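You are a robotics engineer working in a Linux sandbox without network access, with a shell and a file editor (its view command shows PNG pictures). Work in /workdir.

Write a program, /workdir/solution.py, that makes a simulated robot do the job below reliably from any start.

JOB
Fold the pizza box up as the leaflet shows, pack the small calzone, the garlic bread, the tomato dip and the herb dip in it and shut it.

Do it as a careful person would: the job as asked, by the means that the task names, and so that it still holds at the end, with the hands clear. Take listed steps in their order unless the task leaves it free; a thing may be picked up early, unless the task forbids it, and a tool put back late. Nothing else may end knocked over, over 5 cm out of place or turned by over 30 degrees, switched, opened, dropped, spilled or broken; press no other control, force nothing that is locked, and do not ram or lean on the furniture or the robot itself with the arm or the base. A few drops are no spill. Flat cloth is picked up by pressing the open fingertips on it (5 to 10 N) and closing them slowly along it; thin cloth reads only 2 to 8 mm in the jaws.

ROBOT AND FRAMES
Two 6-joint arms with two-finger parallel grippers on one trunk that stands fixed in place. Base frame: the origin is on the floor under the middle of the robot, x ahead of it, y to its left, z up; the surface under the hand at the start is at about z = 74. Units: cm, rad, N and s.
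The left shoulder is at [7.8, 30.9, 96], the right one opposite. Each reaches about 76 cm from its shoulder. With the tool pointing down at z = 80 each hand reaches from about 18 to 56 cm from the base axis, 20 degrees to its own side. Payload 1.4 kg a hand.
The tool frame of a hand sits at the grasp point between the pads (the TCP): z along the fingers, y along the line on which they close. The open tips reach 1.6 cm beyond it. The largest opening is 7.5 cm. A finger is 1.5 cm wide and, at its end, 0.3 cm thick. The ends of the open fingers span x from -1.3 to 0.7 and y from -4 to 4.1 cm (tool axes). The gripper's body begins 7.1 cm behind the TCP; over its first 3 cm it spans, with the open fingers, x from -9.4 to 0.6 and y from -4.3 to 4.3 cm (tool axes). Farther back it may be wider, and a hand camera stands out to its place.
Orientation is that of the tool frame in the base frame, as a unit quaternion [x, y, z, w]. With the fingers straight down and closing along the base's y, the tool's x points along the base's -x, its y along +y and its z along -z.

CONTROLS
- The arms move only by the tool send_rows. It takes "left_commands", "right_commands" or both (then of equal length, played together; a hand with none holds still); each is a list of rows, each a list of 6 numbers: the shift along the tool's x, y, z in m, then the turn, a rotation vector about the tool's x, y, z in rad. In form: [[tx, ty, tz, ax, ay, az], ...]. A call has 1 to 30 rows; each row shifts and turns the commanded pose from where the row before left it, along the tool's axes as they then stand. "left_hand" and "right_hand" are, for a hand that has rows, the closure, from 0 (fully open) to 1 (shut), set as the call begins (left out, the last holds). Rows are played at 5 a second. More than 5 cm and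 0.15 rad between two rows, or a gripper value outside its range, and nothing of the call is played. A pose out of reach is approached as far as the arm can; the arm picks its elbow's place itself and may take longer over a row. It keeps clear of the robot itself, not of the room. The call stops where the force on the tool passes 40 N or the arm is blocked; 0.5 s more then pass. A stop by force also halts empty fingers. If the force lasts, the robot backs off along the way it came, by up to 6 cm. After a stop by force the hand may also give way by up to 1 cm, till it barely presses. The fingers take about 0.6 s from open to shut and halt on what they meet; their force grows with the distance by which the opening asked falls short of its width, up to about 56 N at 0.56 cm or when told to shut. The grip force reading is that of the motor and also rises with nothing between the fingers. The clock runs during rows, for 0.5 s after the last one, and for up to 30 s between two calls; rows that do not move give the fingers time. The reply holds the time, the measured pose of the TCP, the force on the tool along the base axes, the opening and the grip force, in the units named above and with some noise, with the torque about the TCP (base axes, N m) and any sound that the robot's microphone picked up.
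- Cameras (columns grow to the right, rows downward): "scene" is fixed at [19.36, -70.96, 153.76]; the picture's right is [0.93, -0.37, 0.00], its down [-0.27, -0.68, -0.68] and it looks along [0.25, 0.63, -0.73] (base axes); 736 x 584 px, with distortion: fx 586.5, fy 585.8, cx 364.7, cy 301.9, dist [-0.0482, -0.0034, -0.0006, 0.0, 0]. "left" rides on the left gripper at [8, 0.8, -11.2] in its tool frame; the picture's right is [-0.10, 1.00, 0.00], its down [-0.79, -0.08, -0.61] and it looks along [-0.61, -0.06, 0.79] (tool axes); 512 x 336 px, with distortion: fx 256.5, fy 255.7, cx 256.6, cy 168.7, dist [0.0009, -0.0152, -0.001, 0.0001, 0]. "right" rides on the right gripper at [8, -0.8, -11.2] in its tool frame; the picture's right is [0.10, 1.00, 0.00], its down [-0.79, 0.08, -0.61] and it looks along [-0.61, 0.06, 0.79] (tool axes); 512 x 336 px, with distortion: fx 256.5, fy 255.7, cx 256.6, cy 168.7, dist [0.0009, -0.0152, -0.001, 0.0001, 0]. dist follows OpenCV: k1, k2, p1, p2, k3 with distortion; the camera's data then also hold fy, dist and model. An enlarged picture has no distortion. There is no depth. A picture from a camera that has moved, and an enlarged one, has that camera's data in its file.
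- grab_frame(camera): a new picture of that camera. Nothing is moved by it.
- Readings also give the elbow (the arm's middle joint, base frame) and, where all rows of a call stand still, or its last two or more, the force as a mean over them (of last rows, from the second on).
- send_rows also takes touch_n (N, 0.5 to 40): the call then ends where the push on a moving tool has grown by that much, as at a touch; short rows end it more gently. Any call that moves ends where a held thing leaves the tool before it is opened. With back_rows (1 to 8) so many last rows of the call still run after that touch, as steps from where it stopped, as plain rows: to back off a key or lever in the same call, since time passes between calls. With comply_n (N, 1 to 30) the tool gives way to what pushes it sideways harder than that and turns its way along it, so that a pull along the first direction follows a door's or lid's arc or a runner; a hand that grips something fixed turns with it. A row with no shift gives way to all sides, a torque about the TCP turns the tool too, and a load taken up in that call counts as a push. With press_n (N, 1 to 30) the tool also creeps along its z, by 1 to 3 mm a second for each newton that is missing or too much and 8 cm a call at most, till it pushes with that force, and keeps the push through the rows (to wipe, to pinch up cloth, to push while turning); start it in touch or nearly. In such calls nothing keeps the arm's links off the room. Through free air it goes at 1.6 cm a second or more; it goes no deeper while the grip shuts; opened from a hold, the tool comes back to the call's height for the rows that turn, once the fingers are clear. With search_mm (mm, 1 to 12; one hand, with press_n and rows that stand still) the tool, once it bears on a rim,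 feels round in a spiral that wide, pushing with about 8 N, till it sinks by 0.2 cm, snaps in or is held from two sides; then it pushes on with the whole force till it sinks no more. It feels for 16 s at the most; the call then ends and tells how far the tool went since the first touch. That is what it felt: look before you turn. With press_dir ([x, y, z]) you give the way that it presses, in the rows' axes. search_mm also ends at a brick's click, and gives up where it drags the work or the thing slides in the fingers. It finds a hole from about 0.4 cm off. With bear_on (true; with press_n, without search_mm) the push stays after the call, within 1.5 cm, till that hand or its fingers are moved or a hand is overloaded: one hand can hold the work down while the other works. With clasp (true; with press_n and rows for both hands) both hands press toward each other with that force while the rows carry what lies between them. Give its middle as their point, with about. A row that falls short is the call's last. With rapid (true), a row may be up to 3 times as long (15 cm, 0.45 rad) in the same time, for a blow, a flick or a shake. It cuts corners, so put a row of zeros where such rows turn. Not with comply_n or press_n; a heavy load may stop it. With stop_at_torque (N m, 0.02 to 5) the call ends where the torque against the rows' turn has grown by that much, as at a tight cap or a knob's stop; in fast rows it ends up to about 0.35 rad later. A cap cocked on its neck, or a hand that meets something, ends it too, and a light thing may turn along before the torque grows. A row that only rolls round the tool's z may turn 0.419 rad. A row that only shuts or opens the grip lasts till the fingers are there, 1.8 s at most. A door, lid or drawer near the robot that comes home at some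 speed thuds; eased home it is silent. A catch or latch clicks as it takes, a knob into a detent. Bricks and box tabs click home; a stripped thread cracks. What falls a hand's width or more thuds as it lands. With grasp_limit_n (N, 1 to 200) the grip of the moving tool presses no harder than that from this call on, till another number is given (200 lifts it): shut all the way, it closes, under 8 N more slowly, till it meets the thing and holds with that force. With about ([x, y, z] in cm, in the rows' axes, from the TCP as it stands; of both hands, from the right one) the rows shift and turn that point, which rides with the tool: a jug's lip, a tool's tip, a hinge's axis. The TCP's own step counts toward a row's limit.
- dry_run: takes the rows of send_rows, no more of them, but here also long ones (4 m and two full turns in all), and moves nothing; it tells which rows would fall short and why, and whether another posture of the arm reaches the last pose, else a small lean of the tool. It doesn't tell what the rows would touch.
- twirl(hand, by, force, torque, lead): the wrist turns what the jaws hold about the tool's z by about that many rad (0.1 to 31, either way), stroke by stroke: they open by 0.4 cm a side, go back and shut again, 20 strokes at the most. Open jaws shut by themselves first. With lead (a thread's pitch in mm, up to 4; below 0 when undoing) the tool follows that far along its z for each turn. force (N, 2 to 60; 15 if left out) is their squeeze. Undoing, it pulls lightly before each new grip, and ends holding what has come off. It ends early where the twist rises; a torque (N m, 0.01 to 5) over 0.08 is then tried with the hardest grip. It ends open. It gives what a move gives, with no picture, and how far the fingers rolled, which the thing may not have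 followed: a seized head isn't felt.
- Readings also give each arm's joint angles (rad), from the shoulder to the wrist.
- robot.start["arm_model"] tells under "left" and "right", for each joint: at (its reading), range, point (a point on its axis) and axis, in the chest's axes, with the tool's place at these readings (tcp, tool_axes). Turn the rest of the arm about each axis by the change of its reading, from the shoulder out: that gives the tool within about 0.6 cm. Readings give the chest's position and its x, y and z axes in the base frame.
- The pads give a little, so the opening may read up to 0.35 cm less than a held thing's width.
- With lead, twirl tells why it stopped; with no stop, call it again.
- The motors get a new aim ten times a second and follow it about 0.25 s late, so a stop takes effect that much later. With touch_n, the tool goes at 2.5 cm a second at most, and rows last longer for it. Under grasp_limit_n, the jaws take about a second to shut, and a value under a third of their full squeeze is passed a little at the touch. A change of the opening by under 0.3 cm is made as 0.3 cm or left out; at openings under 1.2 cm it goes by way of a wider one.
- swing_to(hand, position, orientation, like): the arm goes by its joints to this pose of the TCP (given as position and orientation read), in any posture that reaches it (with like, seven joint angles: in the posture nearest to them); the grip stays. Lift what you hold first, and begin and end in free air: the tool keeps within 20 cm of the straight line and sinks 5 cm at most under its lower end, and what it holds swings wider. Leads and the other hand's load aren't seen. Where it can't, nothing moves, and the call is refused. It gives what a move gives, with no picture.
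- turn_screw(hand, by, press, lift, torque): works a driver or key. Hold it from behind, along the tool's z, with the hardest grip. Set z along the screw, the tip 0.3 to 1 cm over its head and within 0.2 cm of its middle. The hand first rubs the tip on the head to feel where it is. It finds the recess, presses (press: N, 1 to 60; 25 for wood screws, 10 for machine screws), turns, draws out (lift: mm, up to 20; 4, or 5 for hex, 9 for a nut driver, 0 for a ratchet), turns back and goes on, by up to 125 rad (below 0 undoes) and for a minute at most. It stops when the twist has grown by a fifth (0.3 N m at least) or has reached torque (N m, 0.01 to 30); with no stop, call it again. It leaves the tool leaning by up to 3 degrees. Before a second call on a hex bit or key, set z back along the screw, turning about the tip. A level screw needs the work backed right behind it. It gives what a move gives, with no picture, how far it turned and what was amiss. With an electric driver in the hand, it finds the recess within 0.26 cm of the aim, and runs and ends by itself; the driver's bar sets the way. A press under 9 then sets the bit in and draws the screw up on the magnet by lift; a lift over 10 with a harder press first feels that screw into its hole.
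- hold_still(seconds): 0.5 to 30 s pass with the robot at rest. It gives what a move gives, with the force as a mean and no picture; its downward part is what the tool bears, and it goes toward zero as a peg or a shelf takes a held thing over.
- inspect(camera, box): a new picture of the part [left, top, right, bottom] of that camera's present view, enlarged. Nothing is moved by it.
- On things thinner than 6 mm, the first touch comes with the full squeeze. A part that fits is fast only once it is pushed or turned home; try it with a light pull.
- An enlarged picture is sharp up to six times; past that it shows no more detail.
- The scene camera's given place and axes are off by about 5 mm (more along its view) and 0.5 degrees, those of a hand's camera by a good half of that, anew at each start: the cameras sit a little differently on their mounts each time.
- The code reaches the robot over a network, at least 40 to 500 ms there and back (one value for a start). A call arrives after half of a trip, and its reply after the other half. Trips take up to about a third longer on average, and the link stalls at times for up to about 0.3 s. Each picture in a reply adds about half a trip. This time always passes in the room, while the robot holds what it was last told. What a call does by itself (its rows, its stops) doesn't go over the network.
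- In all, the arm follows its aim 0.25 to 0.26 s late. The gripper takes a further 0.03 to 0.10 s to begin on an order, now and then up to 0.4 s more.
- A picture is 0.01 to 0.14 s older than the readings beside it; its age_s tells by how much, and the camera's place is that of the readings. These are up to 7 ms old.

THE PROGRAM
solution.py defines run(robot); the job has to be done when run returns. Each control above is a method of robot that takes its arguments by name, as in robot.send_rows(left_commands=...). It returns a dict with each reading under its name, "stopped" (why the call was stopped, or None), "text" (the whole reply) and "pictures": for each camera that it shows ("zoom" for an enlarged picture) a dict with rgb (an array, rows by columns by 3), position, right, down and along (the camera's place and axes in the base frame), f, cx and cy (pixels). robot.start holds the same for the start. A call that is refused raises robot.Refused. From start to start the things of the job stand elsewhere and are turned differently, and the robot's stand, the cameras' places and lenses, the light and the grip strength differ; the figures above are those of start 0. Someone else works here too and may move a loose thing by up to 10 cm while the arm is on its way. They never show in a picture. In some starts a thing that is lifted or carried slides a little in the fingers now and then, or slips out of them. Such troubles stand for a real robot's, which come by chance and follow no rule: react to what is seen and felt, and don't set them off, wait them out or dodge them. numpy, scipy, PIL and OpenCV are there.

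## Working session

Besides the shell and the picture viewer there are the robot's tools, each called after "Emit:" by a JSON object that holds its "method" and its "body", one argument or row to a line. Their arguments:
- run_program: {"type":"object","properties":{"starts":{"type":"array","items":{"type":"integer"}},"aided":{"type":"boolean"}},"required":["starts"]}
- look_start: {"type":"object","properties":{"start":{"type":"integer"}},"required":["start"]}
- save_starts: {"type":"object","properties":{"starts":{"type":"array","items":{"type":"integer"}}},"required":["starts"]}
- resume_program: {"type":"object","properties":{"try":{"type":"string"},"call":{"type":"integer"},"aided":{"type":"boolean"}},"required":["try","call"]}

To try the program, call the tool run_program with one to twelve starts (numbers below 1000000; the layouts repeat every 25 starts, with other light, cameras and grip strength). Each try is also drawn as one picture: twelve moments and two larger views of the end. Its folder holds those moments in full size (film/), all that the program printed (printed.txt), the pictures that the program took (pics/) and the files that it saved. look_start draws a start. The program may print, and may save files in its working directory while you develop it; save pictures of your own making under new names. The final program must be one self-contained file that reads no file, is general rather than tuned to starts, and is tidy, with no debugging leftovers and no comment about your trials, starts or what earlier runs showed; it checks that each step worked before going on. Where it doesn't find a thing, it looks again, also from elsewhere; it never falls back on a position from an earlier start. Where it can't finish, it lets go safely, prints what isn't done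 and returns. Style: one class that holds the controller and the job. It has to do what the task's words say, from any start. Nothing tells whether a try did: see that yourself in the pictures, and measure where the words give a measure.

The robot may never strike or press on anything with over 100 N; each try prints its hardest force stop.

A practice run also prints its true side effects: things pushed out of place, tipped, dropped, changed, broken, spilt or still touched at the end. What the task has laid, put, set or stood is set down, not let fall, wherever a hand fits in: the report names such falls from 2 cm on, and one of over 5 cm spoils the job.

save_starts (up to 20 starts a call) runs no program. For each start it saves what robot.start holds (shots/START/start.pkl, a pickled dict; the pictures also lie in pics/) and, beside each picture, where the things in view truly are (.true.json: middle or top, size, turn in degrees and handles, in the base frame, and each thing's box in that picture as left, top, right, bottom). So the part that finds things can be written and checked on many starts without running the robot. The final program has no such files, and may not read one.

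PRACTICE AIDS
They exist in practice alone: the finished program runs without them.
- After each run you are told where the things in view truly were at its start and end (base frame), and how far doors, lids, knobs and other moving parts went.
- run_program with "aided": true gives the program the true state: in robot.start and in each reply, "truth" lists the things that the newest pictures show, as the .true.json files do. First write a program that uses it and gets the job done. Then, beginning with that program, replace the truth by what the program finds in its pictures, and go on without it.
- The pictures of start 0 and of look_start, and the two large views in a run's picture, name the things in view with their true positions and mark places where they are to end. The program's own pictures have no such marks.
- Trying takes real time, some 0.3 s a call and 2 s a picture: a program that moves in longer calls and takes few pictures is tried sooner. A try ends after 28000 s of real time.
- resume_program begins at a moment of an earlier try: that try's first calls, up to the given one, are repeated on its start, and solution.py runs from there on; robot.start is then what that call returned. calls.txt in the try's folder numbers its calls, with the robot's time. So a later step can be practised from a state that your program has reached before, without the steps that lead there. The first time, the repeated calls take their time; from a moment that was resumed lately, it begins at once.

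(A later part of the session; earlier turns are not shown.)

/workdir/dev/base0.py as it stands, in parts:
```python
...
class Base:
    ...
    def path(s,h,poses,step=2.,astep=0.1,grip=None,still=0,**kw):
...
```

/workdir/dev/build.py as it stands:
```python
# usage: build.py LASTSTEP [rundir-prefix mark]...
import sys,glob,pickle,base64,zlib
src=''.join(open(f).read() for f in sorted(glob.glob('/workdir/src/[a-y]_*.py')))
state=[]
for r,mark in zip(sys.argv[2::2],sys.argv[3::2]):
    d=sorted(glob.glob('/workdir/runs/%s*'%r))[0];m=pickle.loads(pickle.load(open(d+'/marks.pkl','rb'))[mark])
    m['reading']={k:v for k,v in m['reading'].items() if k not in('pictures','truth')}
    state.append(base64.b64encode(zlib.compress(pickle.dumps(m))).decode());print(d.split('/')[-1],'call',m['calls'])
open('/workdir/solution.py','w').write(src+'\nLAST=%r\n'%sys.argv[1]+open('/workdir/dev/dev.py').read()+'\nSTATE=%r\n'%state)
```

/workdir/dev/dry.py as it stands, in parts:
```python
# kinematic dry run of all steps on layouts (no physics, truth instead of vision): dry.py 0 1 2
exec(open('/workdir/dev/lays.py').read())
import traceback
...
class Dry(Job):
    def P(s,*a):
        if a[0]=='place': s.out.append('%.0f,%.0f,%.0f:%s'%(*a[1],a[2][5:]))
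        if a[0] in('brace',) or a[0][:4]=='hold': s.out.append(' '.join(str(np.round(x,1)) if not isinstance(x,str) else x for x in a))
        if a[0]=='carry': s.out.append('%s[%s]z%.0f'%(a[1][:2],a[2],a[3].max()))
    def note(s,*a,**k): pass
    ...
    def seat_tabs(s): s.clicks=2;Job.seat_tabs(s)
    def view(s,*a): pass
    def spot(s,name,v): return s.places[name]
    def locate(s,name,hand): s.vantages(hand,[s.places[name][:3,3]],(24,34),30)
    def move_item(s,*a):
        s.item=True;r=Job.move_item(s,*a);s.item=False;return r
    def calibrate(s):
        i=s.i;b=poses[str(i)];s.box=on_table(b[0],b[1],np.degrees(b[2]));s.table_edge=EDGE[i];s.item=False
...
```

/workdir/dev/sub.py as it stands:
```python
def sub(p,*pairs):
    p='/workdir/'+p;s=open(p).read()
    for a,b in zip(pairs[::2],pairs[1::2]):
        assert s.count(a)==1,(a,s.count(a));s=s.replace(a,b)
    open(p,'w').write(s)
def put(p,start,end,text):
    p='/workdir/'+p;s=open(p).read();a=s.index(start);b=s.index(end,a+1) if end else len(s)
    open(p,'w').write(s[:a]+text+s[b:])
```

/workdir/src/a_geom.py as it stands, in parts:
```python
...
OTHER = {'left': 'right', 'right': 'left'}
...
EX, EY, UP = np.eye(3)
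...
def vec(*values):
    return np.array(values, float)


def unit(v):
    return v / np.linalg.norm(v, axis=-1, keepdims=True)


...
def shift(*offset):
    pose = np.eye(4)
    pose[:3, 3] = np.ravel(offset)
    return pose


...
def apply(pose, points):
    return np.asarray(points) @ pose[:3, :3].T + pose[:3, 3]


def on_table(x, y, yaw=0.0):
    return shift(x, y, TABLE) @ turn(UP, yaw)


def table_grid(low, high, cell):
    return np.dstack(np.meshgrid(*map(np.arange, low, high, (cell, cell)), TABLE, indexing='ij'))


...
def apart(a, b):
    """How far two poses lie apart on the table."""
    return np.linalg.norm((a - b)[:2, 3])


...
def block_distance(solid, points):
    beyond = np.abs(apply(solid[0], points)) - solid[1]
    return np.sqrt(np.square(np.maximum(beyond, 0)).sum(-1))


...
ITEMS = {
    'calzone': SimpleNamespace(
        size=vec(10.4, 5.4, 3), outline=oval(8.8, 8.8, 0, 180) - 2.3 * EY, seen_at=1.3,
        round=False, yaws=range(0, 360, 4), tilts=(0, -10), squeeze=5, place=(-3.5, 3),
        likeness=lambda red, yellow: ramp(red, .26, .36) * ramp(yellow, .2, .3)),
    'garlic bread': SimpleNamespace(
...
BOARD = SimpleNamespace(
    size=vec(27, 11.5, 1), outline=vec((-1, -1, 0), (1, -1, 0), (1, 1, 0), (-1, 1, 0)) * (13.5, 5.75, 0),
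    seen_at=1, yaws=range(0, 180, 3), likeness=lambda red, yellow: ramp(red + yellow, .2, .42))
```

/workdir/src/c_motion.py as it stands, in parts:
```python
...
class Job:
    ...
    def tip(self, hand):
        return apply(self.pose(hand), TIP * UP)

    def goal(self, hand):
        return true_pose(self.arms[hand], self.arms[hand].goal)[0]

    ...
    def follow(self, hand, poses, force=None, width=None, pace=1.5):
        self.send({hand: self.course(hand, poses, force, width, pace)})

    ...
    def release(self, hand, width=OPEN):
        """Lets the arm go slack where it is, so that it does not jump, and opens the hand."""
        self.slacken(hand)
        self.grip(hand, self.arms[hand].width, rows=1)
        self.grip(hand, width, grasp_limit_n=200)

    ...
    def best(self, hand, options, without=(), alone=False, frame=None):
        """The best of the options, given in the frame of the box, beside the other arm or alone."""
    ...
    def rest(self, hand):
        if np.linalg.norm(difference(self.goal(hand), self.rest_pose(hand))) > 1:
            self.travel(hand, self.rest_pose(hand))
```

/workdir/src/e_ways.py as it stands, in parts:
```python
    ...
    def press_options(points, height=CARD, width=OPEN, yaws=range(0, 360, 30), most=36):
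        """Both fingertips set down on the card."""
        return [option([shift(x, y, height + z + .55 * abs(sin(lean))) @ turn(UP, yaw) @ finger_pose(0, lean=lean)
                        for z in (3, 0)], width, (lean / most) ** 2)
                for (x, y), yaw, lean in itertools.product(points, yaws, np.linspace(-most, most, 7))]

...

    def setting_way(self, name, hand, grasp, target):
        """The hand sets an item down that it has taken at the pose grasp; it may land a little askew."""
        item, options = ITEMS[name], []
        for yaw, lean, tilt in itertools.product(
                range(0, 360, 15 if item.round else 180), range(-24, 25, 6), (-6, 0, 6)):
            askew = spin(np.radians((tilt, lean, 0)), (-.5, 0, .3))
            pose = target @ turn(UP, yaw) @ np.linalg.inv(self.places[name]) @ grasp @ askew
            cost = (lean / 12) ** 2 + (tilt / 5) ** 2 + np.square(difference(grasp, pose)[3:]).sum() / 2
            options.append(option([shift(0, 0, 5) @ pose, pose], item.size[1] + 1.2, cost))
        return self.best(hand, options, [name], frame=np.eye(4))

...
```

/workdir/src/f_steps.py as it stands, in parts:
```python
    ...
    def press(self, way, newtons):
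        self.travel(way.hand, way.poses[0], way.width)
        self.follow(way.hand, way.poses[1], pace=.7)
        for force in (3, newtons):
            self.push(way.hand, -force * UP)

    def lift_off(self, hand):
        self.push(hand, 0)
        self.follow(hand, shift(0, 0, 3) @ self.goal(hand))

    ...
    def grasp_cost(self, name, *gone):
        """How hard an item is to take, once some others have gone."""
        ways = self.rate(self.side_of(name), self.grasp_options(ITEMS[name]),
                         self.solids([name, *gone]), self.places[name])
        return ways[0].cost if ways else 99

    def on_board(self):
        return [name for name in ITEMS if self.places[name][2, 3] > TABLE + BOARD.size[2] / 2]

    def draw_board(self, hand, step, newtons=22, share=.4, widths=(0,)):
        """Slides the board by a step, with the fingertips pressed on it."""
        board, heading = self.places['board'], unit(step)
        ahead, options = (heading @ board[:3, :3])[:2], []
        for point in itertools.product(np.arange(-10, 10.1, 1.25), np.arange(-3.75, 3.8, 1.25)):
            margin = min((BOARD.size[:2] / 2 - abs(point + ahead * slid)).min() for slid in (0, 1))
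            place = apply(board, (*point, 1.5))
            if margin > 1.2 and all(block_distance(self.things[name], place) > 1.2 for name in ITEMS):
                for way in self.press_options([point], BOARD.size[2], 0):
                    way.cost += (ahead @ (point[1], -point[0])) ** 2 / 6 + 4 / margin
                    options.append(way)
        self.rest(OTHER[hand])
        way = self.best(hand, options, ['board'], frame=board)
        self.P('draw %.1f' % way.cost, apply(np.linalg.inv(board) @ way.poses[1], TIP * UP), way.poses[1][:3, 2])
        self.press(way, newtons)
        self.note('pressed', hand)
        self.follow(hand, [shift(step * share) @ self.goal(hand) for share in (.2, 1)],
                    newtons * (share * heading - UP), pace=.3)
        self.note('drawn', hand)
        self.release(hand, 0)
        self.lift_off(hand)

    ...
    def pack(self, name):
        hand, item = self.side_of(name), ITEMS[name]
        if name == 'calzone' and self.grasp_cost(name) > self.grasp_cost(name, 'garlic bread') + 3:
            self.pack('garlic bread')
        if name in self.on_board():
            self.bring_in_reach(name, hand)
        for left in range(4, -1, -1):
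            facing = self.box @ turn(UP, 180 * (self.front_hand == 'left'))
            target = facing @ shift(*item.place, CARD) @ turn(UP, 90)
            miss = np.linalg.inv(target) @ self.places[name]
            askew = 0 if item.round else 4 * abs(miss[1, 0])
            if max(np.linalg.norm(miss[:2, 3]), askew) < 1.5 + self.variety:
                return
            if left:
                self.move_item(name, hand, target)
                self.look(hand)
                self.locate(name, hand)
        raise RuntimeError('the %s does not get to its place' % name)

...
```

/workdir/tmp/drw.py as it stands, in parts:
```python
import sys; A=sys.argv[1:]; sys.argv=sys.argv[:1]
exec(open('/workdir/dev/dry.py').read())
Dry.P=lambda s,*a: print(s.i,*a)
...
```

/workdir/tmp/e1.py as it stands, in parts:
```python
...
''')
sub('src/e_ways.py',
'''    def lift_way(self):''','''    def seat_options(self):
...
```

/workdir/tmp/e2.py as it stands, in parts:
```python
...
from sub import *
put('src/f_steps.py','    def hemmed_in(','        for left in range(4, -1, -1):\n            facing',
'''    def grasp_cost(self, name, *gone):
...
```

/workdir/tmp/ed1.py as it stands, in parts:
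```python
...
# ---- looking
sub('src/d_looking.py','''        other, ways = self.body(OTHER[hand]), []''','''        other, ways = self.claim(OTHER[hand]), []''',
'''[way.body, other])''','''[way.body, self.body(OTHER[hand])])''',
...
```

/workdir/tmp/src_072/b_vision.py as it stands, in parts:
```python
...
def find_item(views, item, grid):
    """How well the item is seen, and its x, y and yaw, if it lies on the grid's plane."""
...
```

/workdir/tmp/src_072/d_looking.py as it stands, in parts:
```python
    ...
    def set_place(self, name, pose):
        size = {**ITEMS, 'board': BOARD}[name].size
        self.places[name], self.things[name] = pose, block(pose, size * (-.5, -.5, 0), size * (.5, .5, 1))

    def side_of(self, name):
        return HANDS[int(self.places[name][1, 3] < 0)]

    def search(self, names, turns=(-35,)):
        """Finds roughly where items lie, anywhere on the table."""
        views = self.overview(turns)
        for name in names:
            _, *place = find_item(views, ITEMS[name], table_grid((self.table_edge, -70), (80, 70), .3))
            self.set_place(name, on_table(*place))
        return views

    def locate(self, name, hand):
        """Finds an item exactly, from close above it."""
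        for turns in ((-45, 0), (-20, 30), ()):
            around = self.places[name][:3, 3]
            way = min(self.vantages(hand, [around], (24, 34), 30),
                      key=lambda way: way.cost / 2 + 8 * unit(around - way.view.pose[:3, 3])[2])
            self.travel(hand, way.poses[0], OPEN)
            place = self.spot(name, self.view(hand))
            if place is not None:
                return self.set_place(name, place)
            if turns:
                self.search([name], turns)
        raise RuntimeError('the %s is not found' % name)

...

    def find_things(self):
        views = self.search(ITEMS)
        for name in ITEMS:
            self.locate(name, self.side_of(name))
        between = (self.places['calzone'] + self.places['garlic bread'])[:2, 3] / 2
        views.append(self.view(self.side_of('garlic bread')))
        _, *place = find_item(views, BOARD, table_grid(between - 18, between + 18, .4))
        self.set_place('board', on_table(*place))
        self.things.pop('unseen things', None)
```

Emit:
{"method": "run_program", "body": {
  "starts": [96,71,66,84,90,74],
  "aided": true
}}

```text
start 96: the program ran to its end; ended at 353 s after 284 calls; force stops 0; side effects: none; picture: runs/074_start96/film.png
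truly, at the start (base frame, cm): pizza box middle [39.2, 6.5, 74.1], turned 5.0 degrees; small calzone middle [74.6, 44.2, 76.5], turned -169.0 degrees; pizza box inside top [39.2, 6.6, 74.3], turned 5.0 degrees; garlic bread middle [61.6, 41.9, 76.2], turned -169.0 degrees; tomato dip middle [32.3, -22.7, 75.5], turned -67.0 degrees; herb dip middle [45.4, -30.6, 75.5], turned 39.0 degrees; pizza box left front ear middle [28.3, -7.3, 74.1], turned to -0.0 degrees (shut 90.0, open 0.0); pizza box lid flap middle [36.0, 42.7, 74.1], turned to 0.0 degrees (shut 90.0, open 0.0); pizza box left side middle [27.2, 5.4, 74.1], turned to 0.0 degrees (shut 90.0, open 0.0); pizza box front wall middle [40.4, -6.1, 74.1], turned to -0.0 degrees (shut 90.0, open 0.0); pizza box wall top middle [40.6, -8.9, 74.1], turned to -0.0 degrees (shut 90.0, open 0.0); pizza box inner wall middle [40.9, -11.6, 74.1], turned to 0.0 degrees (shut 90.0, open 0.0); pizza box left lid wing middle [25.9, 30.4, 74.1], turned to 0.0 degrees (shut 90.0, open 0.0); pizza box left back ear middle [26.1, 17.9, 74.1], turned to 0.0 degrees (shut 90.0, open 0.0); pizza box lid middle [37.1, 31.1, 74.1], turned to 0.0 degrees (shut 90.0, open 0.0); pizza box right front ear middle [52.4, -5.2, 74.1], turned to -0.0 degrees (shut 90.0, open 0.0)
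truly, at the end (base frame, cm): pizza box middle [39.2, 6.5, 74.1], turned 5.0 degrees; small calzone middle [74.0, 43.3, 76.5], turned -170.0 degrees; pizza box inside top [39.2, 6.6, 74.3], turned 5.0 degrees; garlic bread middle [61.6, 40.6, 76.2], turned -160.0 degrees; tomato dip middle [32.3, -22.7, 75.5], turned -67.0 degrees; herb dip middle [45.4, -30.6, 75.5], turned 39.0 degrees; serving board middle [68.2, 42.5, 74.5], turned 100.0 degrees; pizza box right lid wing middle [48.1, 32.4, 74.1], turned to 0.0 degrees (shut 90.0, open 0.0); pizza box right back ear middle [50.2, 20.1, 74.1], turned to 0.0 degrees (shut 90.0, open 0.0); box leaflet middle [78.1, 8.4, 87.3], turned -101.0 degrees; pepper mill middle [87.0, 65.0, 83.0], turned -90.0 degrees; pizza box inner wall middle [40.9, -11.6, 74.1], turned to 0.0 degrees (shut 90.0, open 0.0); pizza box lid middle [37.1, 31.1, 74.1], turned to 0.0 degrees (shut 90.0, open 0.0); pizza box lid flap middle [36.0, 42.7, 74.1], turned to 0.0 degrees (shut 90.0, open 0.0); pizza box left front ear middle [28.3, -7.3, 74.1], turned to -0.0 degrees (shut 90.0, open 0.0); pizza box wall top middle [40.6, -8.9, 74.1], turned to -0.0 degrees (shut 90.0, open 0.0)
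truly, parts that move: pizza box left front ear turns from 90 (shut) to 0 (open) degrees: -0 at the start, -0 to -0 on the way, -0 at the end; pizza box lid flap turns from 90 (shut) to 0 (open) degrees: 0 at the start, 0 to 0 on the way, 0 at the end; pizza box left side turns from 90 (shut) to 0 (open) degrees: 0 at the start, 0 to 0 on the way, 0 at the end; pizza box front wall turns from 90 (shut) to 0 (open) degrees: -0 at the start, -0 to -0 on the way, -0 at the end; pizza box wall top turns from 90 (shut) to 0 (open) degrees: -0 at the start, -0 to -0 on the way, -0 at the end; pizza box inner wall turns from 90 (shut) to 0 (open) degrees: 0 at the start, 0 to 0 on the way, 0 at the end; pizza box left lid wing turns from 90 (shut) to 0 (open) degrees: 0 at the start, 0 to 0 on the way, 0 at the end; pizza box left back ear turns from 90 (shut) to 0 (open) degrees: 0 at the start, 0 to 0 on the way, 0 at the end

start 71: the program ran to its end; ended at 340 s after 284 calls; force stops 0; side effects: none; picture: runs/074_start71/film.png
truly, at the start (base frame, cm): pizza box middle [39.2, 6.5, 74.1], turned 5.0 degrees; small calzone middle [74.6, 44.2, 76.5], turned -169.0 degrees; pizza box inside top [39.2, 6.6, 74.3], turned 5.0 degrees; garlic bread middle [61.6, 41.9, 76.2], turned -169.0 degrees; tomato dip middle [32.3, -22.7, 75.5], turned -67.0 degrees; herb dip middle [45.4, -30.6, 75.5], turned 39.0 degrees; pizza box left front ear middle [28.3, -7.3, 74.1], turned to -0.0 degrees (shut 90.0, open 0.0); pizza box wall top middle [40.6, -8.9, 74.1], turned to -0.0 degrees (shut 90.0, open 0.0); pizza box front wall middle [40.4, -6.1, 74.1], turned to -0.0 degrees (shut 90.0, open 0.0); pizza box inner wall middle [40.9, -11.6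, 74.1], turned to 0.0 degrees (shut 90.0, open 0.0); pizza box left side middle [27.2, 5.4, 74.1], turned to 0.0 degrees (shut 90.0, open 0.0); pizza box lid flap middle [36.0, 42.7, 74.1], turned to 0.0 degrees (shut 90.0, open 0.0); pizza box right front ear middle [52.4, -5.2, 74.1], turned to -0.0 degrees (shut 90.0, open 0.0); pizza box right side middle [51.3, 7.5, 74.1], turned to 0.0 degrees (shut 90.0, open 0.0); pizza box left lid wing middle [25.9, 30.4, 74.1], turned to 0.0 degrees (shut 90.0, open 0.0); pizza box lid middle [37.1, 31.1, 74.1], turned to 0.0 degrees (shut 90.0, open 0.0)
truly, at the end (base frame, cm): pizza box middle [39.2, 6.5, 74.1], turned 5.0 degrees; small calzone middle [73.4, 44.7, 76.5], turned -168.0 degrees; garlic bread middle [61.4, 40.6, 76.2], turned -155.0 degrees; tomato dip middle [32.3, -22.7, 75.5], turned -67.0 degrees; herb dip middle [45.4, -30.6, 75.5], turned 39.0 degrees; serving board middle [67.3, 43.6, 74.5], turned 103.0 degrees; pizza box right lid wing middle [48.1, 32.4, 74.1], turned to 0.0 degrees (shut 90.0, open 0.0); pizza box right back ear middle [50.2, 20.1, 74.1], turned to 0.0 degrees (shut 90.0, open 0.0); pepper mill middle [87.0, 65.0, 83.0], turned -90.0 degrees; box leaflet middle [78.1, 8.4, 87.3], turned -101.0 degrees; pizza box inner wall middle [40.9, -11.6, 74.1], turned to 0.0 degrees (shut 90.0, open 0.0); pizza box lid flap middle [36.0, 42.7, 74.1], turned to 0.0 degrees (shut 90.0, open 0.0); pizza box lid middle [37.1, 31.1, 74.1], turned to 0.0 degrees (shut 90.0, open 0.0); pizza box left front ear middle [28.3, -7.3, 74.1], turned to -0.0 degrees (shut 90.0, open 0.0); pizza box wall top middle [40.6, -8.9, 74.1], turned to -0.0 degrees (shut 90.0, open 0.0); pizza box front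 wall middle [40.4, -6.1, 74.1], turned to -0.0 degrees (shut 90.0, open 0.0)
truly, parts that move: pizza box left front ear turns from 90 (shut) to 0 (open) degrees: -0 at the start, -0 to -0 on the way, -0 at the end; pizza box wall top turns from 90 (shut) to 0 (open) degrees: -0 at the start, -0 to -0 on the way, -0 at the end; pizza box front wall turns from 90 (shut) to 0 (open) degrees: -0 at the start, -0 to -0 on the way, -0 at the end; pizza box inner wall turns from 90 (shut) to 0 (open) degrees: 0 at the start, 0 to 0 on the way, 0 at the end; pizza box left side turns from 90 (shut) to 0 (open) degrees: 0 at the start, 0 to 0 on the way, 0 at the end; pizza box lid flap turns from 90 (shut) to 0 (open) degrees: 0 at the start, 0 to 0 on the way, 0 at the end; pizza box right front ear turns from 90 (shut) to 0 (open) degrees: -0 at the start, -0 to -0 on the way, -0 at the end; pizza box right side turns from 90 (shut) to 0 (open) degrees: 0 at the start, 0 to 0 on the way, 0 at the end

start 66: the program ran to its end; ended at 341 s after 284 calls; force stops 0; side effects: none; picture: runs/074_start66/film.png
truly, at the start (base frame, cm): pizza box middle [53.2, 2.6, 74.1], turned 24.0 degrees; small calzone middle [68.3, 44.4, 76.5], turned 142.0 degrees; pizza box inside top [53.1, 2.8, 74.3], turned 24.0 degrees; garlic bread middle [57.9, 52.5, 76.2], turned 142.0 degrees; tomato dip middle [53.0, -25.7, 75.5], turned 99.0 degrees; herb dip middle [65.2, -33.5, 75.5], turned -94.0 degrees; pizza box lid flap middle [38.5, 35.9, 74.1], turned to 0.0 degrees (shut 90.0, open 0.0); pizza box lid middle [43.2, 25.3, 74.1], turned to 0.0 degrees (shut 90.0, open 0.0); serving board middle [63.6, 48.1, 74.5], turned 52.0 degrees; pizza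 box right lid wing middle [53.3, 30.1, 74.1], turned to 0.0 degrees (shut 90.0, open 0.0); pizza box left lid wing middle [32.9, 21.1, 74.1], turned to 0.0 degrees (shut 90.0, open 0.0); pizza box left front ear middle [47.3, -13.9, 74.1], turned to -0.0 degrees (shut 90.0, open 0.0)
truly, at the end (base frame, cm): pizza box middle [53.2, 2.6, 74.1], turned 24.0 degrees; small calzone middle [71.2, 43.4, 76.5], turned 140.0 degrees; pizza box inside top [53.1, 2.8, 74.3], turned 24.0 degrees; garlic bread middle [60.8, 52.4, 76.2], turned 142.0 degrees; tomato dip middle [53.0, -25.7, 75.5], turned 99.0 degrees; herb dip middle [65.2, -33.5, 75.5], turned -94.0 degrees; serving board middle [66.7, 47.3, 74.5], turned 51.0 degrees; pizza box right lid wing middle [53.3, 30.1, 74.1], turned to 0.0 degrees (shut 90.0, open 0.0); pizza box lid flap middle [38.5, 35.9, 74.1], turned to 0.0 degrees (shut 90.0, open 0.0); pizza box lid middle [43.2, 25.3, 74.1], turned to 0.0 degrees (shut 90.0, open 0.0); pizza box right back ear middle [59.2, 19.0, 74.1], turned to 0.0 degrees (shut 90.0, open 0.0); pizza box back wall middle [48.1, 14.2, 74.1], turned to -0.0 degrees (shut 90.0, open 0.0); pizza box left front ear middle [47.3, -13.9, 74.1], turned to -0.0 degrees (shut 90.0, open 0.0); pizza box left lid wing middle [32.9, 21.1, 74.1], turned to 0.0 degrees (shut 90.0, open 0.0); pepper mill middle [92.0, 65.0, 83.0], turned -90.0 degrees; pizza box right side middle [64.3, 7.5, 74.1], turned to 0.0 degrees (shut 90.0, open 0.0)
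truly, parts that move: pizza box lid flap turns from 90 (shut) to 0 (open) degrees: 0 at the start, 0 to 0 on the way, 0 at the end; pizza box lid turns from 90 (shut) to 0 (open) degrees: 0 at the start, 0 to 0 on the way, 0 at the end; pizza box right lid wing turns from 90 (shut) to 0 (open) degrees: 0 at the start, 0 to 0 on the way, 0 at the end; pizza box left lid wing turns from 90 (shut) to 0 (open) degrees: 0 at the start, 0 to 0 on the way, 0 at the end; pizza box left front ear turns from 90 (shut) to 0 (open) degrees: -0 at the start, -0 to -0 on the way, -0 at the end; pizza box left back ear turns from 90 (shut) to 0 (open) degrees: 0 at the start, 0 to 0 on the way, 0 at the end; pizza box back wall turns from 90 (shut) to 0 (open) degrees: -0 at the start, -0 to -0 on the way, -0 at the end; pizza box right back ear turns from 90 (shut) to 0 (open) degrees: 0 at the start, 0 to 0 on the way, 0 at the end

start 84: the program ran to its end; ended at 371 s after 286 calls; force stops 0; side effects: none; picture: runs/074_start84/film.png
truly, at the start (base frame, cm): pizza box middle [44.6, -3.1, 74.1], turned 24.0 degrees; small calzone middle [64.8, 44.2, 76.5], turned -100.0 degrees; pizza box inside top [44.5, -3.0, 74.3], turned 24.0 degrees; garlic bread middle [62.5, 31.2, 76.2], turned -100.0 degrees; tomato dip middle [58.7, -36.8, 75.5], turned 29.0 degrees; herb dip middle [43.4, -39.8, 75.5], turned -109.0 degrees; pizza box left front ear middle [38.8, -19.7, 74.1], turned to -0.0 degrees (shut 90.0, open 0.0); pizza box left side middle [33.5, -8.1, 74.1], turned to 0.0 degrees (shut 90.0, open 0.0); pizza box front wall middle [49.8, -14.6, 74.1], turned to -0.0 degrees (shut 90.0, open 0.0); pizza box wall top middle [50.9, -17.2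, 74.1], turned to -0.0 degrees (shut 90.0, open 0.0); pizza box inner wall middle [52.1, -19.7, 74.1], turned to 0.0 degrees (shut 90.0, open 0.0); pizza box lid flap middle [29.6, 30.0, 74.1], turned to 0.0 degrees (shut 90.0, open 0.0); pizza box left back ear middle [28.4, 3.3, 74.1], turned to 0.0 degrees (shut 90.0, open 0.0); pizza box right front ear middle [60.9, -9.7, 74.1], turned to -0.0 degrees (shut 90.0, open 0.0); pizza box back wall middle [39.4, 8.4, 74.1], turned to -0.0 degrees (shut 90.0, open 0.0); pizza box right side middle [55.6, 1.9, 74.1], turned to 0.0 degrees (shut 90.0, open 0.0)
truly, at the end (base frame, cm): pizza box middle [44.6, -3.1, 74.1], turned 24.0 degrees; small calzone middle [65.5, 43.8, 76.5], turned -102.0 degrees; pizza box inside top [44.5, -3.0, 74.3], turned 24.0 degrees; garlic bread middle [62.6, 31.0, 76.2], turned -101.0 degrees; tomato dip middle [58.7, -36.8, 75.5], turned 29.0 degrees; herb dip middle [43.4, -39.8, 75.5], turned -109.0 degrees; serving board middle [64.0, 38.0, 74.5], turned 168.0 degrees; pizza box right lid wing middle [44.4, 24.3, 74.1], turned to 0.0 degrees (shut 90.0, open 0.0); pizza box left front ear middle [38.8, -19.7, 74.1], turned to -0.0 degrees (shut 90.0, open 0.0); pepper mill middle [87.0, 55.0, 83.0], turned -90.0 degrees; pizza box right back ear middle [50.4, 13.3, 74.1], turned to 0.0 degrees (shut 90.0, open 0.0); pizza box inner wall middle [52.1, -19.7, 74.1], turned to 0.0 degrees (shut 90.0, open 0.0); pizza box wall top middle [50.9, -17.2, 74.1], turned to -0.0 degrees (shut 90.0, open 0.0); pizza box left side middle [33.5, -8.1, 74.1], turned to 0.0 degrees (shut 90.0, open 0.0); pizza box front wall middle [49.8, -14.6, 74.1], turned to -0.0 degrees (shut 90.0, open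 0.0); pizza box lid middle [34.4, 19.4, 74.1], turned to 0.0 degrees (shut 90.0, open 0.0)
truly, parts that move: pizza box left front ear turns from 90 (shut) to 0 (open) degrees: -0 at the start, -0 to -0 on the way, -0 at the end; pizza box left side turns from 90 (shut) to 0 (open) degrees: 0 at the start, 0 to 0 on the way, 0 at the end; pizza box front wall turns from 90 (shut) to 0 (open) degrees: -0 at the start, -0 to -0 on the way, -0 at the end; pizza box wall top turns from 90 (shut) to 0 (open) degrees: -0 at the start, -0 to -0 on the way, -0 at the end; pizza box inner wall turns from 90 (shut) to 0 (open) degrees: 0 at the start, 0 to 0 on the way, 0 at the end; pizza box lid flap turns from 90 (shut) to 0 (open) degrees: 0 at the start, 0 to 0 on the way, 0 at the end; pizza box left back ear turns from 90 (shut) to 0 (open) degrees: 0 at the start, 0 to 0 on the way, 0 at the end; pizza box right front ear turns from 90 (shut) to 0 (open) degrees: -0 at the start, -0 to -0 on the way, -0 at the end

start 90: the program ran to its end; ended at 331 s after 290 calls; force stops 0; side effects: none; picture: runs/074_start90/film.png
truly, at the start (base frame, cm): pizza box middle [48.3, -2.3, 74.1], turned 16.0 degrees; small calzone middle [66.5, 50.4, 76.5], turned 156.0 degrees; pizza box inside top [48.3, -2.2, 74.3], turned 16.0 degrees; garlic bread middle [54.5, 55.9, 76.2], turned 156.0 degrees; tomato dip middle [70.2, -27.2, 75.5], turned -51.0 degrees; herb dip middle [58.3, -28.5, 75.5], turned 173.0 degrees; pizza box left side middle [36.7, -5.6, 74.1], turned to 0.0 degrees (shut 90.0, open 0.0); pizza box left front ear middle [40.1, -17.9, 74.1], turned to -0.0 degrees (shut 90.0, open 0.0); pizza box left back ear middle [33.3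, 6.5, 74.1], turned to 0.0 degrees (shut 90.0, open 0.0); pizza box front wall middle [51.7, -14.5, 74.1], turned to -0.0 degrees (shut 90.0, open 0.0); pizza box wall top middle [52.5, -17.2, 74.1], turned to -0.0 degrees (shut 90.0, open 0.0); pizza box inner wall middle [53.2, -19.8, 74.1], turned to 0.0 degrees (shut 90.0, open 0.0); pizza box lid flap middle [38.6, 32.7, 74.1], turned to 0.0 degrees (shut 90.0, open 0.0); pizza box back wall middle [45.0, 9.8, 74.1], turned to -0.0 degrees (shut 90.0, open 0.0); pizza box left lid wing middle [30.9, 18.8, 74.1], turned to 0.0 degrees (shut 90.0, open 0.0); pizza box right side middle [60.0, 0.9, 74.1], turned to 0.0 degrees (shut 90.0, open 0.0)
truly, at the end (base frame, cm): pizza box middle [48.3, -2.3, 74.1], turned 16.0 degrees; small calzone middle [65.5, 50.2, 76.5], turned 154.0 degrees; pizza box inside top [48.3, -2.2, 74.3], turned 16.0 degrees; garlic bread middle [54.0, 57.4, 76.2], turned 178.0 degrees; tomato dip middle [70.2, -27.2, 75.5], turned -51.0 degrees; herb dip middle [58.3, -28.5, 75.5], turned 173.0 degrees; serving board middle [60.3, 53.0, 74.5], turned 64.0 degrees; pizza box right lid wing middle [52.4, 24.8, 74.1], turned to 0.0 degrees (shut 90.0, open 0.0); pizza box left front ear middle [40.1, -17.9, 74.1], turned to -0.0 degrees (shut 90.0, open 0.0); pizza box lid flap middle [38.6, 32.7, 74.1], turned to 0.0 degrees (shut 90.0, open 0.0); box leaflet middle [85.0, 17.9, 87.3], turned -81.0 degrees; pizza box inner wall middle [53.2, -19.8, 74.1], turned to 0.0 degrees (shut 90.0, open 0.0); pizza box lid middle [41.7, 21.5, 74.1], turned to 0.0 degrees (shut 90.0, open 0.0); pizza box right back ear middle [56.6, 13.0, 74.1], turned to 0.0 degrees (shut 90.0, open 0.0); pizza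 box wall top middle [52.5, -17.2, 74.1], turned to -0.0 degrees (shut 90.0, open 0.0); pizza box front wall middle [51.7, -14.5, 74.1], turned to -0.0 degrees (shut 90.0, open 0.0)
truly, parts that move: pizza box left side turns from 90 (shut) to 0 (open) degrees: 0 at the start, 0 to 0 on the way, 0 at the end; pizza box left front ear turns from 90 (shut) to 0 (open) degrees: -0 at the start, -0 to -0 on the way, -0 at the end; pizza box left back ear turns from 90 (shut) to 0 (open) degrees: 0 at the start, 0 to 0 on the way, 0 at the end; pizza box front wall turns from 90 (shut) to 0 (open) degrees: -0 at the start, -0 to -0 on the way, -0 at the end; pizza box wall top turns from 90 (shut) to 0 (open) degrees: -0 at the start, -0 to -0 on the way, -0 at the end; pizza box inner wall turns from 90 (shut) to 0 (open) degrees: 0 at the start, 0 to 0 on the way, 0 at the end; pizza box lid flap turns from 90 (shut) to 0 (open) degrees: 0 at the start, 0 to 0 on the way, 0 at the end; pizza box back wall turns from 90 (shut) to 0 (open) degrees: -0 at the start, -0 to -0 on the way, -0 at the end

start 74: the program ran to its end; ended at 417 s after 313 calls; force stops 0; side effects: pz board was pushed out of place; picture: runs/074_start74/film.png
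truly, at the start (base frame, cm): pizza box middle [43.3, 0.0, 74.1], turned 9.0 degrees; small calzone middle [69.2, 46.7, 76.5], turned -163.0 degrees; pizza box inside top [43.2, 0.1, 74.3], turned 9.0 degrees; garlic bread middle [56.6, 42.9, 76.2], turned -163.0 degrees; tomato dip middle [52.4, -36.5, 75.5], turned -138.0 degrees; herb dip middle [27.2, -24.6, 75.5], turned 47.0 degrees; pizza box left front ear middle [33.4, -14.6, 74.1], turned to -0.0 degrees (shut 90.0, open 0.0); pizza box left side middle [31.3, -2.0, 74.1], turned to 0.0 degrees (shut 90.0, open 0.0); pizza box lid flap middle [37.3, 35.9, 74.1], turned to 0.0 degrees (shut 90.0, open 0.0); pizza box front wall middle [45.3, -12.5, 74.1], turned to -0.0 degrees (shut 90.0, open 0.0); pizza box wall top middle [45.8, -15.2, 74.1], turned to -0.0 degrees (shut 90.0, open 0.0); pizza box left back ear middle [29.3, 10.4, 74.1], turned to 0.0 degrees (shut 90.0, open 0.0); pizza box inner wall middle [46.2, -17.9, 74.1], turned to 0.0 degrees (shut 90.0, open 0.0); pizza box lid middle [39.2, 24.4, 74.1], turned to 0.0 degrees (shut 90.0, open 0.0); pizza box left lid wing middle [28.2, 22.9, 74.1], turned to 0.0 degrees (shut 90.0, open 0.0); pizza box back wall middle [41.2, 12.4, 74.1], turned to -0.0 degrees (shut 90.0, open 0.0)
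truly, at the end (base frame, cm): pizza box middle [40.4, -6.9, 74.2], turned 24.0 degrees; small calzone middle [49.8, 41.3, 76.5], turned -154.0 degrees; pizza box inside top [40.3, -6.7, 74.3], turned 24.0 degrees; garlic bread middle [37.1, 35.1, 76.2], turned -149.0 degrees; tomato dip middle [52.4, -36.5, 75.5], turned -138.0 degrees; herb dip middle [27.2, -24.6, 75.5], turned 47.0 degrees; serving board middle [44.4, 38.8, 74.5], turned 116.0 degrees; pizza box right lid wing middle [40.2, 20.5, 74.2], turned to 0.0 degrees (shut 90.0, open 0.0); pizza box lid flap middle [25.4, 26.2, 74.2], turned to 0.0 degrees (shut 90.0, open 0.0); pizza box left front ear middle [34.6, -23.5, 74.2], turned to 0.0 degrees (shut 90.0, open 0.0); pizza box right back ear middle [46.2, 9.6, 74.2], turned to 0.0 degrees (shut 90.0, open 0.0); pizza box lid middle [30.2, 15.6, 74.1], turned to -0.0 degrees (shut 90.0, open 0.0); pizza box inner wall middle [47.9, -23.4, 74.2], turned to 0.0 degrees (shut 90.0, open 0.0); pizza box wall top middle [46.7, -20.9, 74.1], turned to 0.0 degrees (shut 90.0, open 0.0); pizza box front wall middle [45.6, -18.4, 74.2], turned to -0.0 degrees (shut 90.0, open 0.0); pizza box left side middle [29.3, -11.9, 74.2], turned to -0.0 degrees (shut 90.0, open 0.0)
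truly, parts that move: pizza box left front ear turns from 90 (shut) to 0 (open) degrees: -0 at the start, -0 to -0 on the way, 0 at the end; pizza box left side turns from 90 (shut) to 0 (open) degrees: 0 at the start, 0 to 0 on the way, -0 at the end; pizza box lid flap turns from 90 (shut) to 0 (open) degrees: 0 at the start, 0 to 0 on the way, 0 at the end; pizza box front wall turns from 90 (shut) to 0 (open) degrees: -0 at the start, -0 to -0 on the way, -0 at the end; pizza box wall top turns from 90 (shut) to 0 (open) degrees: -0 at the start, -0 to -0 on the way, 0 at the end; pizza box left back ear turns from 90 (shut) to 0 (open) degrees: 0 at the start, 0 to 0 on the way, 0 at the end; pizza box inner wall turns from 90 (shut) to 0 (open) degrees: 0 at the start, 0 to 0 on the way, 0 at the end; pizza box lid turns from 90 (shut) to 0 (open) degrees: 0 at the start, 0 to 0 on the way, -0 at the end
```

```bash
cd /workdir && for s in 96 71 66 84 90 74; do echo "-- $s"; grep -E "^board" runs/074_start$s/log.txt | cut -c1-200; grep -E "^draw " runs/074_start$s/log.txt | head -1; grep -E "RESULT|ERR" runs/074_start$s/log.txt | cut -c8- | tr '\n' '|' | sed 's/moved //g;s/side //g;s/yaw //g;s/seen //g'; echo; done; grep -A12 "^board" runs/074_start74/log.txt | tail -12 | cut -c1-100;  grep -A5 "^board" runs/074_start96/log.txt | tail -5| cut -c1-100
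```

```text
-- 96
board [68.31 41.57] 9.0 {'name': 'serving board', 'centre': [68.7, 43.2, 74.5], 'size': [11.5, 27.0, 1.0], 'yaw': 101.0, 'tilt': 0, 'foot_top_z': [74.0, 75.0], 't': 106} [-0.54 -0.28] -1.1876706121002
draw 5.0 [-8.75 3.75 1.22] [0.4 0.06 -0.91]
22 0.4 3.6 5.3 -0.0 1 4.9|22 0.4 -3.6 -0.2 0.0 0 0.5|22 0.2 -3.6 0.0 0.0 0 0.2|22 0.2 -3.6 -0.1 0.0 0 0.2|14 0.4 -3.6 -3.8 0.3 -1 3.3|14 0.4 3.6 4.0 -0.0 1 3.5|26 0.5 -3.6 -11.0 0.5 -2 11.0|0.5 a move was stopped|
-- 71
board [68.47 41.92] 12.0 {'name': 'serving board', 'centre': [68.7, 43.2, 74.5], 'size': [11.5, 27.0, 1.0], 'yaw': 101.0, 'tilt': 0, 'foot_top_z': [74.0, 75.0], 't': 104} [-0.46 -0.25] -1.031397258083
draw 4.5 [-10. 3.75 1.22] [0.39 -0.13 -0.91]
22 0.4 3.6 5.5 -0.1 1 5.0|22 0.4 -3.6 -7.4 -0.9 1 7.7|22 0.2 3.6 3.0 0.1 0 3.6|22 0.2 3.6 3.5 -0.0 1 3.5|14 0.4 -3.6 -4.1 0.0 -1 4.4|14 0.4 3.6 4.1 0.1 1 4.3|26 0.5 -3.6 -10.9 0.2 -1 11.2|0.5 a move was stopped|
-- 66
board [65.31 47.14] 141.0 {'name': 'serving board', 'centre': [63.6, 48.1, 74.5], 'size': [11.5, 27.0, 1.0], 'yaw': 52.0, 'tilt': 0, 'foot_top_z': [74.0, 75.0], 't': 106} [1.18 -0.14] -0.8847139010968
draw 3.3 [0. 2.5 1.32] [0.55 0.21 -0.81]
22 0.4 3.6 3.6 0.3 0 3.6|22 0.4 -3.6 -7.2 0.1 -1 7.4|22 0.2 3.6 2.4 0.2 0 2.9|22 0.2 3.6 3.0 0.3 1 3.0|14 0.4 -3.6 -5.9 0.2 -1 6.2|14 0.4 3.6 2.7 0.1 0 2.8|0.5 a move was stopped|26 0.5 -3.6 -6.6 0.2 -2 7.1|
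-- 84
board [64.23 36.81] 78.0 {'name': 'serving board', 'centre': [63.7, 38.3, 74.5], 'size': [11.5, 27.0, 1.0], 'yaw': 170.0, 'tilt': 0, 'foot_top_z': [74.0, 75.0], 't': 108} [-0.15 -0.2 ] -1.505202263499
draw 2.3 [-1.25 2.5 1.22] [0.39 0.13 -0.91]
22 0.4 3.6 4.3 -0.2 0 4.3|22 0.4 -3.6 -6.6 0.2 0 6.7|22 0.2 3.6 3.3 -0.1 0 3.5|22 0.2 3.6 2.4 0.0 -1 2.3|14 0.4 -3.6 -4.7 0.1 1 4.9|14 0.4 3.6 3.6 0.1 -2 4.0|26 0.5 -3.6 -8.7 0.2 0 8.9|0.5 a move was stopped|
-- 90
board [59.67 52.2 ] 156.0 {'name': 'serving board', 'centre': [61.1, 53.0, 74.5], 'size': [11.5, 27.0, 1.0], 'yaw': 66.0, 'tilt': 0, 'foot_top_z': [74.0, 75.0], 't': 106} [-1.64 -0.11] -1.107883130517
draw 3.4 [5. 3.75 1.11] [-0.02 0.21 -0.98]
22 0.4 3.6 8.0 -0.4 0 7.8|22 0.4 -3.6 -1.9 -0.0 1 1.9|22 0.2 -3.6 -0.1 0.0 0 0.2|22 0.2 -3.6 -0.0 -0.1 0 0.2|14 0.4 -3.6 -1.8 -0.0 -1 2.0|14 0.4 -3.6 -1.6 -0.0 0 1.6|26 0.5 -3.6 -8.8 0.0 -2 8.5|0.5 a move was stopped|
-- 74
board [61.96 44.19] 18.0 {'name': 'serving board', 'centre': [63.4, 45.0, 74.5], 'size': [11.5, 27.0, 1.0], 'yaw': 107.0, 'tilt': 0, 'foot_top_z': [74.0, 75.0], 't': 106} [-1.4 -0.23] -0.4899429067444
draw 3.7 [-10. 3.75 1. ] [-0. 0. -1.]
22 0.4 3.6 8.1 0.1 3 8.1|22 0.4 -3.6 -0.1 0.0 0 0.5|22 0.2 -3.6 0.0 0.0 0 0.2|22 0.2 -3.6 -0.1 0.0 -1 0.0|14 0.4 -3.6 -1.4 -0.1 0 1.6|14 0.4 -3.6 -2.8 0.1 1 2.5|26 0.5 -3.6 -4.7 0.4 0 4.8|26 0.5 3.6 21.0 -0.2 6 21.3|
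draw 3.7 [-10. 3.75 1. ] [-0. 0. -1.]
 pressed l [15.6 43.3 0.2] e [-0.6 -0. -0.8] F [1 0 23] w0.00
 drawn l [7.1 41.8 0.5] e [-5.5 -1.2 -0.5] F [6 0 19] w0.00
spot calzone 0.88 [60.32 44.14 200. ] 1.0
RESULT 22 0.4 3.6 moved 8.1 side 0.1 yaw 3 seen 8.1
draw 3.1 [-0. 2.5 1.22] [0.13 -0.39 -0.91]
 pressed l [17.6 43. 0.5] e [-0.6 0.1 -0.7] F [2 1 25] w0.00
 drawn l [19.5 42.8 1.2] e [-2.3 -0.4 -0. ] F [-6 0 28] w0.00
spot calzone 0.92 [60.8 44.14 200. ] 1.0
RESULT 22 0.4 -3.6 moved -0.1 side 0.0 yaw 0 seen 0.5
draw 3.1 [-0. 2.5 1.22] [0.13 -0.39 -0.91]
 pressed l [18.1 42.9 0.4] e [-0.6 0.2 -0.8] F [0 0 23] w0.00
draw 5.0 [-8.75 3.75 1.22] [0.4 0.06 -0.91]
 pressed l [22. 37. 0.2] e [-0.8 -0.1 -1. ] F [-1 0 25] w0.00
 drawn l [16.5 36.1 0.3] e [-2.8 -0.5 -0.9] F [9 1 19] w0.00
spot calzone 0.90 [69.54 41.5 192. ] 1.0
RESULT 22 0.4 3.6 moved 5.3 side -0.0 yaw 1 seen 4.9
```

```bash
cd /workdir
cat > tmp/e3.py <<'E'
import sys; sys.path.insert(0,'/workdir/dev')
from sub import *
put('src/f_steps.py','    def draw_board(','        for left in range(4, -1, -1):\n            facing',
'''    def draw_board(self, hand, heading, distance):
        """Slides the board along the table, with the fingertips pressed on it."""
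        self.rest(OTHER[hand])
        self.press(self.drawing_way(hand, heading), 17)
        start = self.tip(hand)
        for share in (1, .8):
            missing = distance - (self.tip(hand) - start) @ heading
            self.follow(hand, shift(share * missing * heading) @ self.goal(hand), pace=.3)
            self.note('drawn', hand)
        self.release(hand, 0)
        self.lift_off(hand)

    def bring_in_reach(self, name, hand):
        """Food at the end of the reach is drawn nearer with its board, by less than 4 cm in all."""
        for _ in range(3):
            self.find_board([self.locate(food, hand) for food in self.on_board()])
            if self.board_drawn > 2.3 or self.grasp_cost(name, *ITEMS) < 4.2:
                return
            before = self.places[name]
            toward = unit((self.arms[hand].point[0] - before[:3, 3]) * (1, 1, 0))
            self.draw_board(hand, toward, 3.8 - self.board_drawn)
            self.locate(name, hand)
            self.board_drawn += apart(before, self.places[name])

    def pack(self, name):
        hand, item = self.side_of(name), ITEMS[name]
        if name in self.on_board() and self.grasp_cost(name, *ITEMS) > 4.2:
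            self.bring_in_reach(name, hand)
        if name == 'calzone' and self.grasp_cost(name) > self.grasp_cost(name, 'garlic bread') + 3:
            self.pack('garlic bread')
''')
sub('src/e_ways.py','''    def setting_way(self''','''    def drawing_way(self, hand, heading):
        """Shut fingers press on the board beside the food, where it slides without turning."""
        board, options = self.places['board'], []
        across = np.cross(UP, heading) @ board[:3, :2]
        for point in itertools.product(np.linspace(-10, 10, 17), np.linspace(-3.75, 3.75, 7)):
            if all(block_distance(self.things[name], apply(board, (*point, 1.5))) > 1.2 for name in ITEMS):
                for way in self.press_options([point], BOARD.size[2], 0):
                    way.cost += (across @ point) ** 2 / 6 + 6 / min(BOARD.size[:2] / 2 - np.abs(point))
                    options.append(way)
        return self.best(hand, options, ['board'], frame=board)

    def setting_way(self''')
sub('src/d_looking.py','''        """Finds an item exactly, from close above it."""''','''        """Finds an item exactly, from close above it; returns that view."""''',
'''            place = self.spot(name, self.view(hand))
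            if place is not None:
                return self.set_place(name, place)
''','''            view = self.view(hand)
            place = self.spot(name, view)
            if place is not None:
                self.set_place(name, place)
                return view
''')
put('src/d_looking.py','    def find_things(self):',None,'''    def find_board(self, views):
        around = self.places['calzone'][:2, 3]
        _, *place = find_item(views, BOARD, table_grid(around - 24, around + 24, .4))
        self.set_place('board', on_table(*place))
        self.P('board', vec(*place))

    def find_things(self):
        views = self.search(ITEMS)
        self.find_board(views + [self.locate(name, self.side_of(name)) for name in ITEMS])
        self.things.pop('unseen things', None)
''')
sub('dev/dry.py',"    def view(s,*a): pass\n","    def view(s,*a): pass\n    def find_board(s,*a): pass\n    def draw_board(s,h,d,l):\n        Job.draw_board(s,h,d,l);s.out.append('DRAW')\n        for n in ['board']+s.on_board(): s.set_place(n,shift(d*l*.9)@s.places[n])\n")
E
python3 tmp/e3.py; sed -n '/^def find_item/,/^def [a-z_]*(.*$/p' src/b_vision.py | head -50; grep -n "^def " src/b_vision.py; cat tmp/items.py | head -30
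```

```text
def find_item(views, item, grid):
    """How well the item is seen, and its x, y and yaw, if it lies on the grid's plane."""
    maps = []
    for view in views:
        tones = from_above(view, grid + item.seen_at * UP)
        maps.append(item.likeness(tones[..., 2], tones[..., 1] - tones[..., 2]))
    return best_places(merged(maps), grid, [item.outline], item.yaws, 1)[0]


def find_leaflet(views):
11:def camera_of(picture):
21:def tones_of(picture):
27:def project(view, points):
36:def sample(image, pixels):
40:def ramp(values, low, high):
44:def open_parts(view, bodies):
55:def strewn(corners, spacing):
65:def blank_edges():
80:def rides_on(name, crease):
89:def card_depths(poses, eye, points):
102:def box_edges(state, eye, unsure=()):
140:def outline_edges(corners, state, eye):
150:def part_of(edges, keep):
154:def in_sight(view, edges):
170:def steps_near(view, edges, reach):
190:def align(views, shape, guess, spread, tries=1):
226:def from_above(view, points=GRID):
232:def merged(maps):
236:def best_places(evidence, grid, polygons, yaws, rim):
253:def brownness(tones):
257:def find_blank(views):
266:def find_item(views, item, grid):
275:def find_leaflet(views):
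284:def find_table(views):
295:def track_box(views, state, unsure, searches):
exec(open('/workdir/dev/lays.py').read())
import glob
for d in sorted(glob.glob('/workdir/runs/'+sys.argv[1])):
    P=pickle.load(open(d+'/pics.pkl','rb'));out=[]
    for n in ITEMS:
        ts=[t for c,p,r,t in P if n in t and t[n]['t']==c and t['pizza box']['t']==c]
        if not ts: continue
        t=ts[-1];B=np.linalg.inv(on_table(*t['pizza box']['centre'][:2],t['pizza box']['yaw']))
        out+=[n[:2],t[n]['t'],apply(B,np.array(t[n]['centre'])).round(1)]
    print(d[-2:],*out)
print({n:t[n]['size'] for n in ITEMS})
```

```bash
cd /workdir && cat > tmp/e4.py <<'E'
import sys; sys.path.insert(0,'/workdir/dev')
from sub import *
sub('src/d_looking.py','''    def find_board(self, views):
        around = self.places['calzone'][:2, 3]
        _, *place = find_item(views, BOARD, table_grid(around - 24, around + 24, .4))''','''    def find_board(self, under, views):
        around = self.places[under][:2, 3]
        _, *place = find_item(views, BOARD, table_grid(around - 22, around + 22, .4))''',"self.find_board(views + [","self.find_board('calzone', views + [")
sub('src/f_steps.py',"self.find_board([self.locate","self.find_board(name, [self.locate")
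E
python3 tmp/e4.py; export OMP_NUM_THREADS=1; (python3 dev/dry.py 0 1 3 4 5 6 7 8 9 10 11 13 > tmp/d1.out &  python3 dev/dry.py 14 15 16 17 18 19 20 21 22 23 24 > tmp/d2.out; wait); cat tmp/d1.out tmp/d2.out | python3 -c "
import sys,re
for l in sys.stdin:
    m=re.findall(r'hold \S+ (\S+) hold (\S+)',l);print(l.split()[0],m[-1:],re.findall(r'DRAW|(?:ca|ga)\[.*?\]',l),re.findall('FAIL.*',l))"
```

```text
0 [('38,-5,8:0.2+0.0', '1.4')] ['ca[0.1 1.1 6.3]', 'ga[0.0 4.2 6.9]'] []
1 [('36,-5,12:0.4+0.0', '1.3')] ['ca[0.0 1.7 6.4]', 'ga[0.0 4.0 7.3]'] []
3 [('38,-5,8:0.2+0.0', '1.4')] ['ca[0.0 1.8 6.0]', 'ga[0.0 7.0 5.9]'] []
4 [('38,-5,8:0.2+0.0', '1.4')] ['ca[0.0 3.4 4.8]', 'ga[1.7 3.7 3.8]'] []
5 [('38,-5,8:0.2+0.0', '1.4')] ['ca[0.2 1.5 4.4]', 'ga[0.0 4.8 5.8]'] []
6 [('38,-5,8:0.2+0.0', '1.4')] ['ca[0.4 1.2 4.4]', 'ga[0.0 4.3 5.9]'] []
7 [('38,-5,8:0.2+0.0', '1.4')] ['ca[0.4 1.0 4.2]', 'ga[0.0 4.2 5.9]'] []
8 [('39,-5,4:0.4+0.0', '1.5')] ['ca[3.7 4.2 3.3]', 'ga[1.9 3.1 4.1]'] []
9 [('38,-5,8:0.2+0.0', '1.4')] ['DRAW', 'ca[5.2 4.9 4.9]', 'ga[1.6 5.2 4.2]'] []
10 [('38,-5,8:0.2+0.0', '1.4')] ['ca[2.8 3.7 3.4]', 'ga[0.6 1.6 3.5]'] []
11 [('38,-5,8:0.2+0.0', '1.4')] ['ca[0.0 3.7 5.7]', 'ga[0.9 3.0 4.1]'] []
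13 [('38,-5,8:0.2+0.0', '1.4')] ['ca[0.1 1.7 4.5]', 'ga[0.0 4.5 5.9]'] []
14 [('38,-5,8:0.2+0.0', '1.4')] ['ca[0.1 5.3 5.0]', 'ga[1.8 5.9 4.2]'] []
15 [('39,-5,8:0.4+0.0', '1.7')] ['DRAW', 'ca[3.9 4.4 3.3]', 'ga[0.7 1.5 4.1]'] []
16 [('39,-5,8:0.4+0.0', '1.7')] ['DRAW', 'ca[4.6 4.2 3.3]', 'ga[1.6 1.4 3.4]'] []
17 [('38,-5,12:0.6+0.0', '1.6')] ['ca[0.0 5.1 6.0]', 'ga[0.2 5.6 4.8]'] []
18 [('38,-15,20:4.1+0.0', '2.3')] ['ca[0.0 1.7 6.7]', 'ga[0.1 2.2 6.2]'] []
19 [('39,-5,4:5.4+0.0', '1.5')] ['ca[1.4 3.5 6.7]', 'ga[1.3 8.7 7.7]'] []
20 [('36,-15,16:2.8+0.0', '1.8')] ['ca[0.0 3.2 6.7]', 'ga[0.1 3.8 4.6]'] []
21 [('38,-5,8:0.2+0.0', '1.4')] ['DRAW', 'ga[0.7 2.3 4.4]', 'ca[5.4 4.3 4.5]'] []
22 [('39,5,180:0.6+0.0', '1.3')] ['ca[0.2 2.4 4.2]', 'ga[2.4 4.8 4.0]'] []
23 [('38,-5,8:0.2+0.0', '1.4')] ['ca[0.0 2.9 5.7]', 'ga[0.9 2.3 3.0]'] []
24 [('38,-5,8:0.2+0.0', '1.4')] ['DRAW', 'ca[3.7 3.1 5.0]', 'ga[0.2 3.7 5.3]'] []
```

```bash
cd /workdir && python3 dev/build.py shut && python3 -c "import ast;ast.parse(open('solution.py').read())" && rm -rf tmp/src_075 && cp -r src tmp/src_075; df -h /workdir | tail -1
```

```text
/dev/vda        252G   14G   68G  17% /
```

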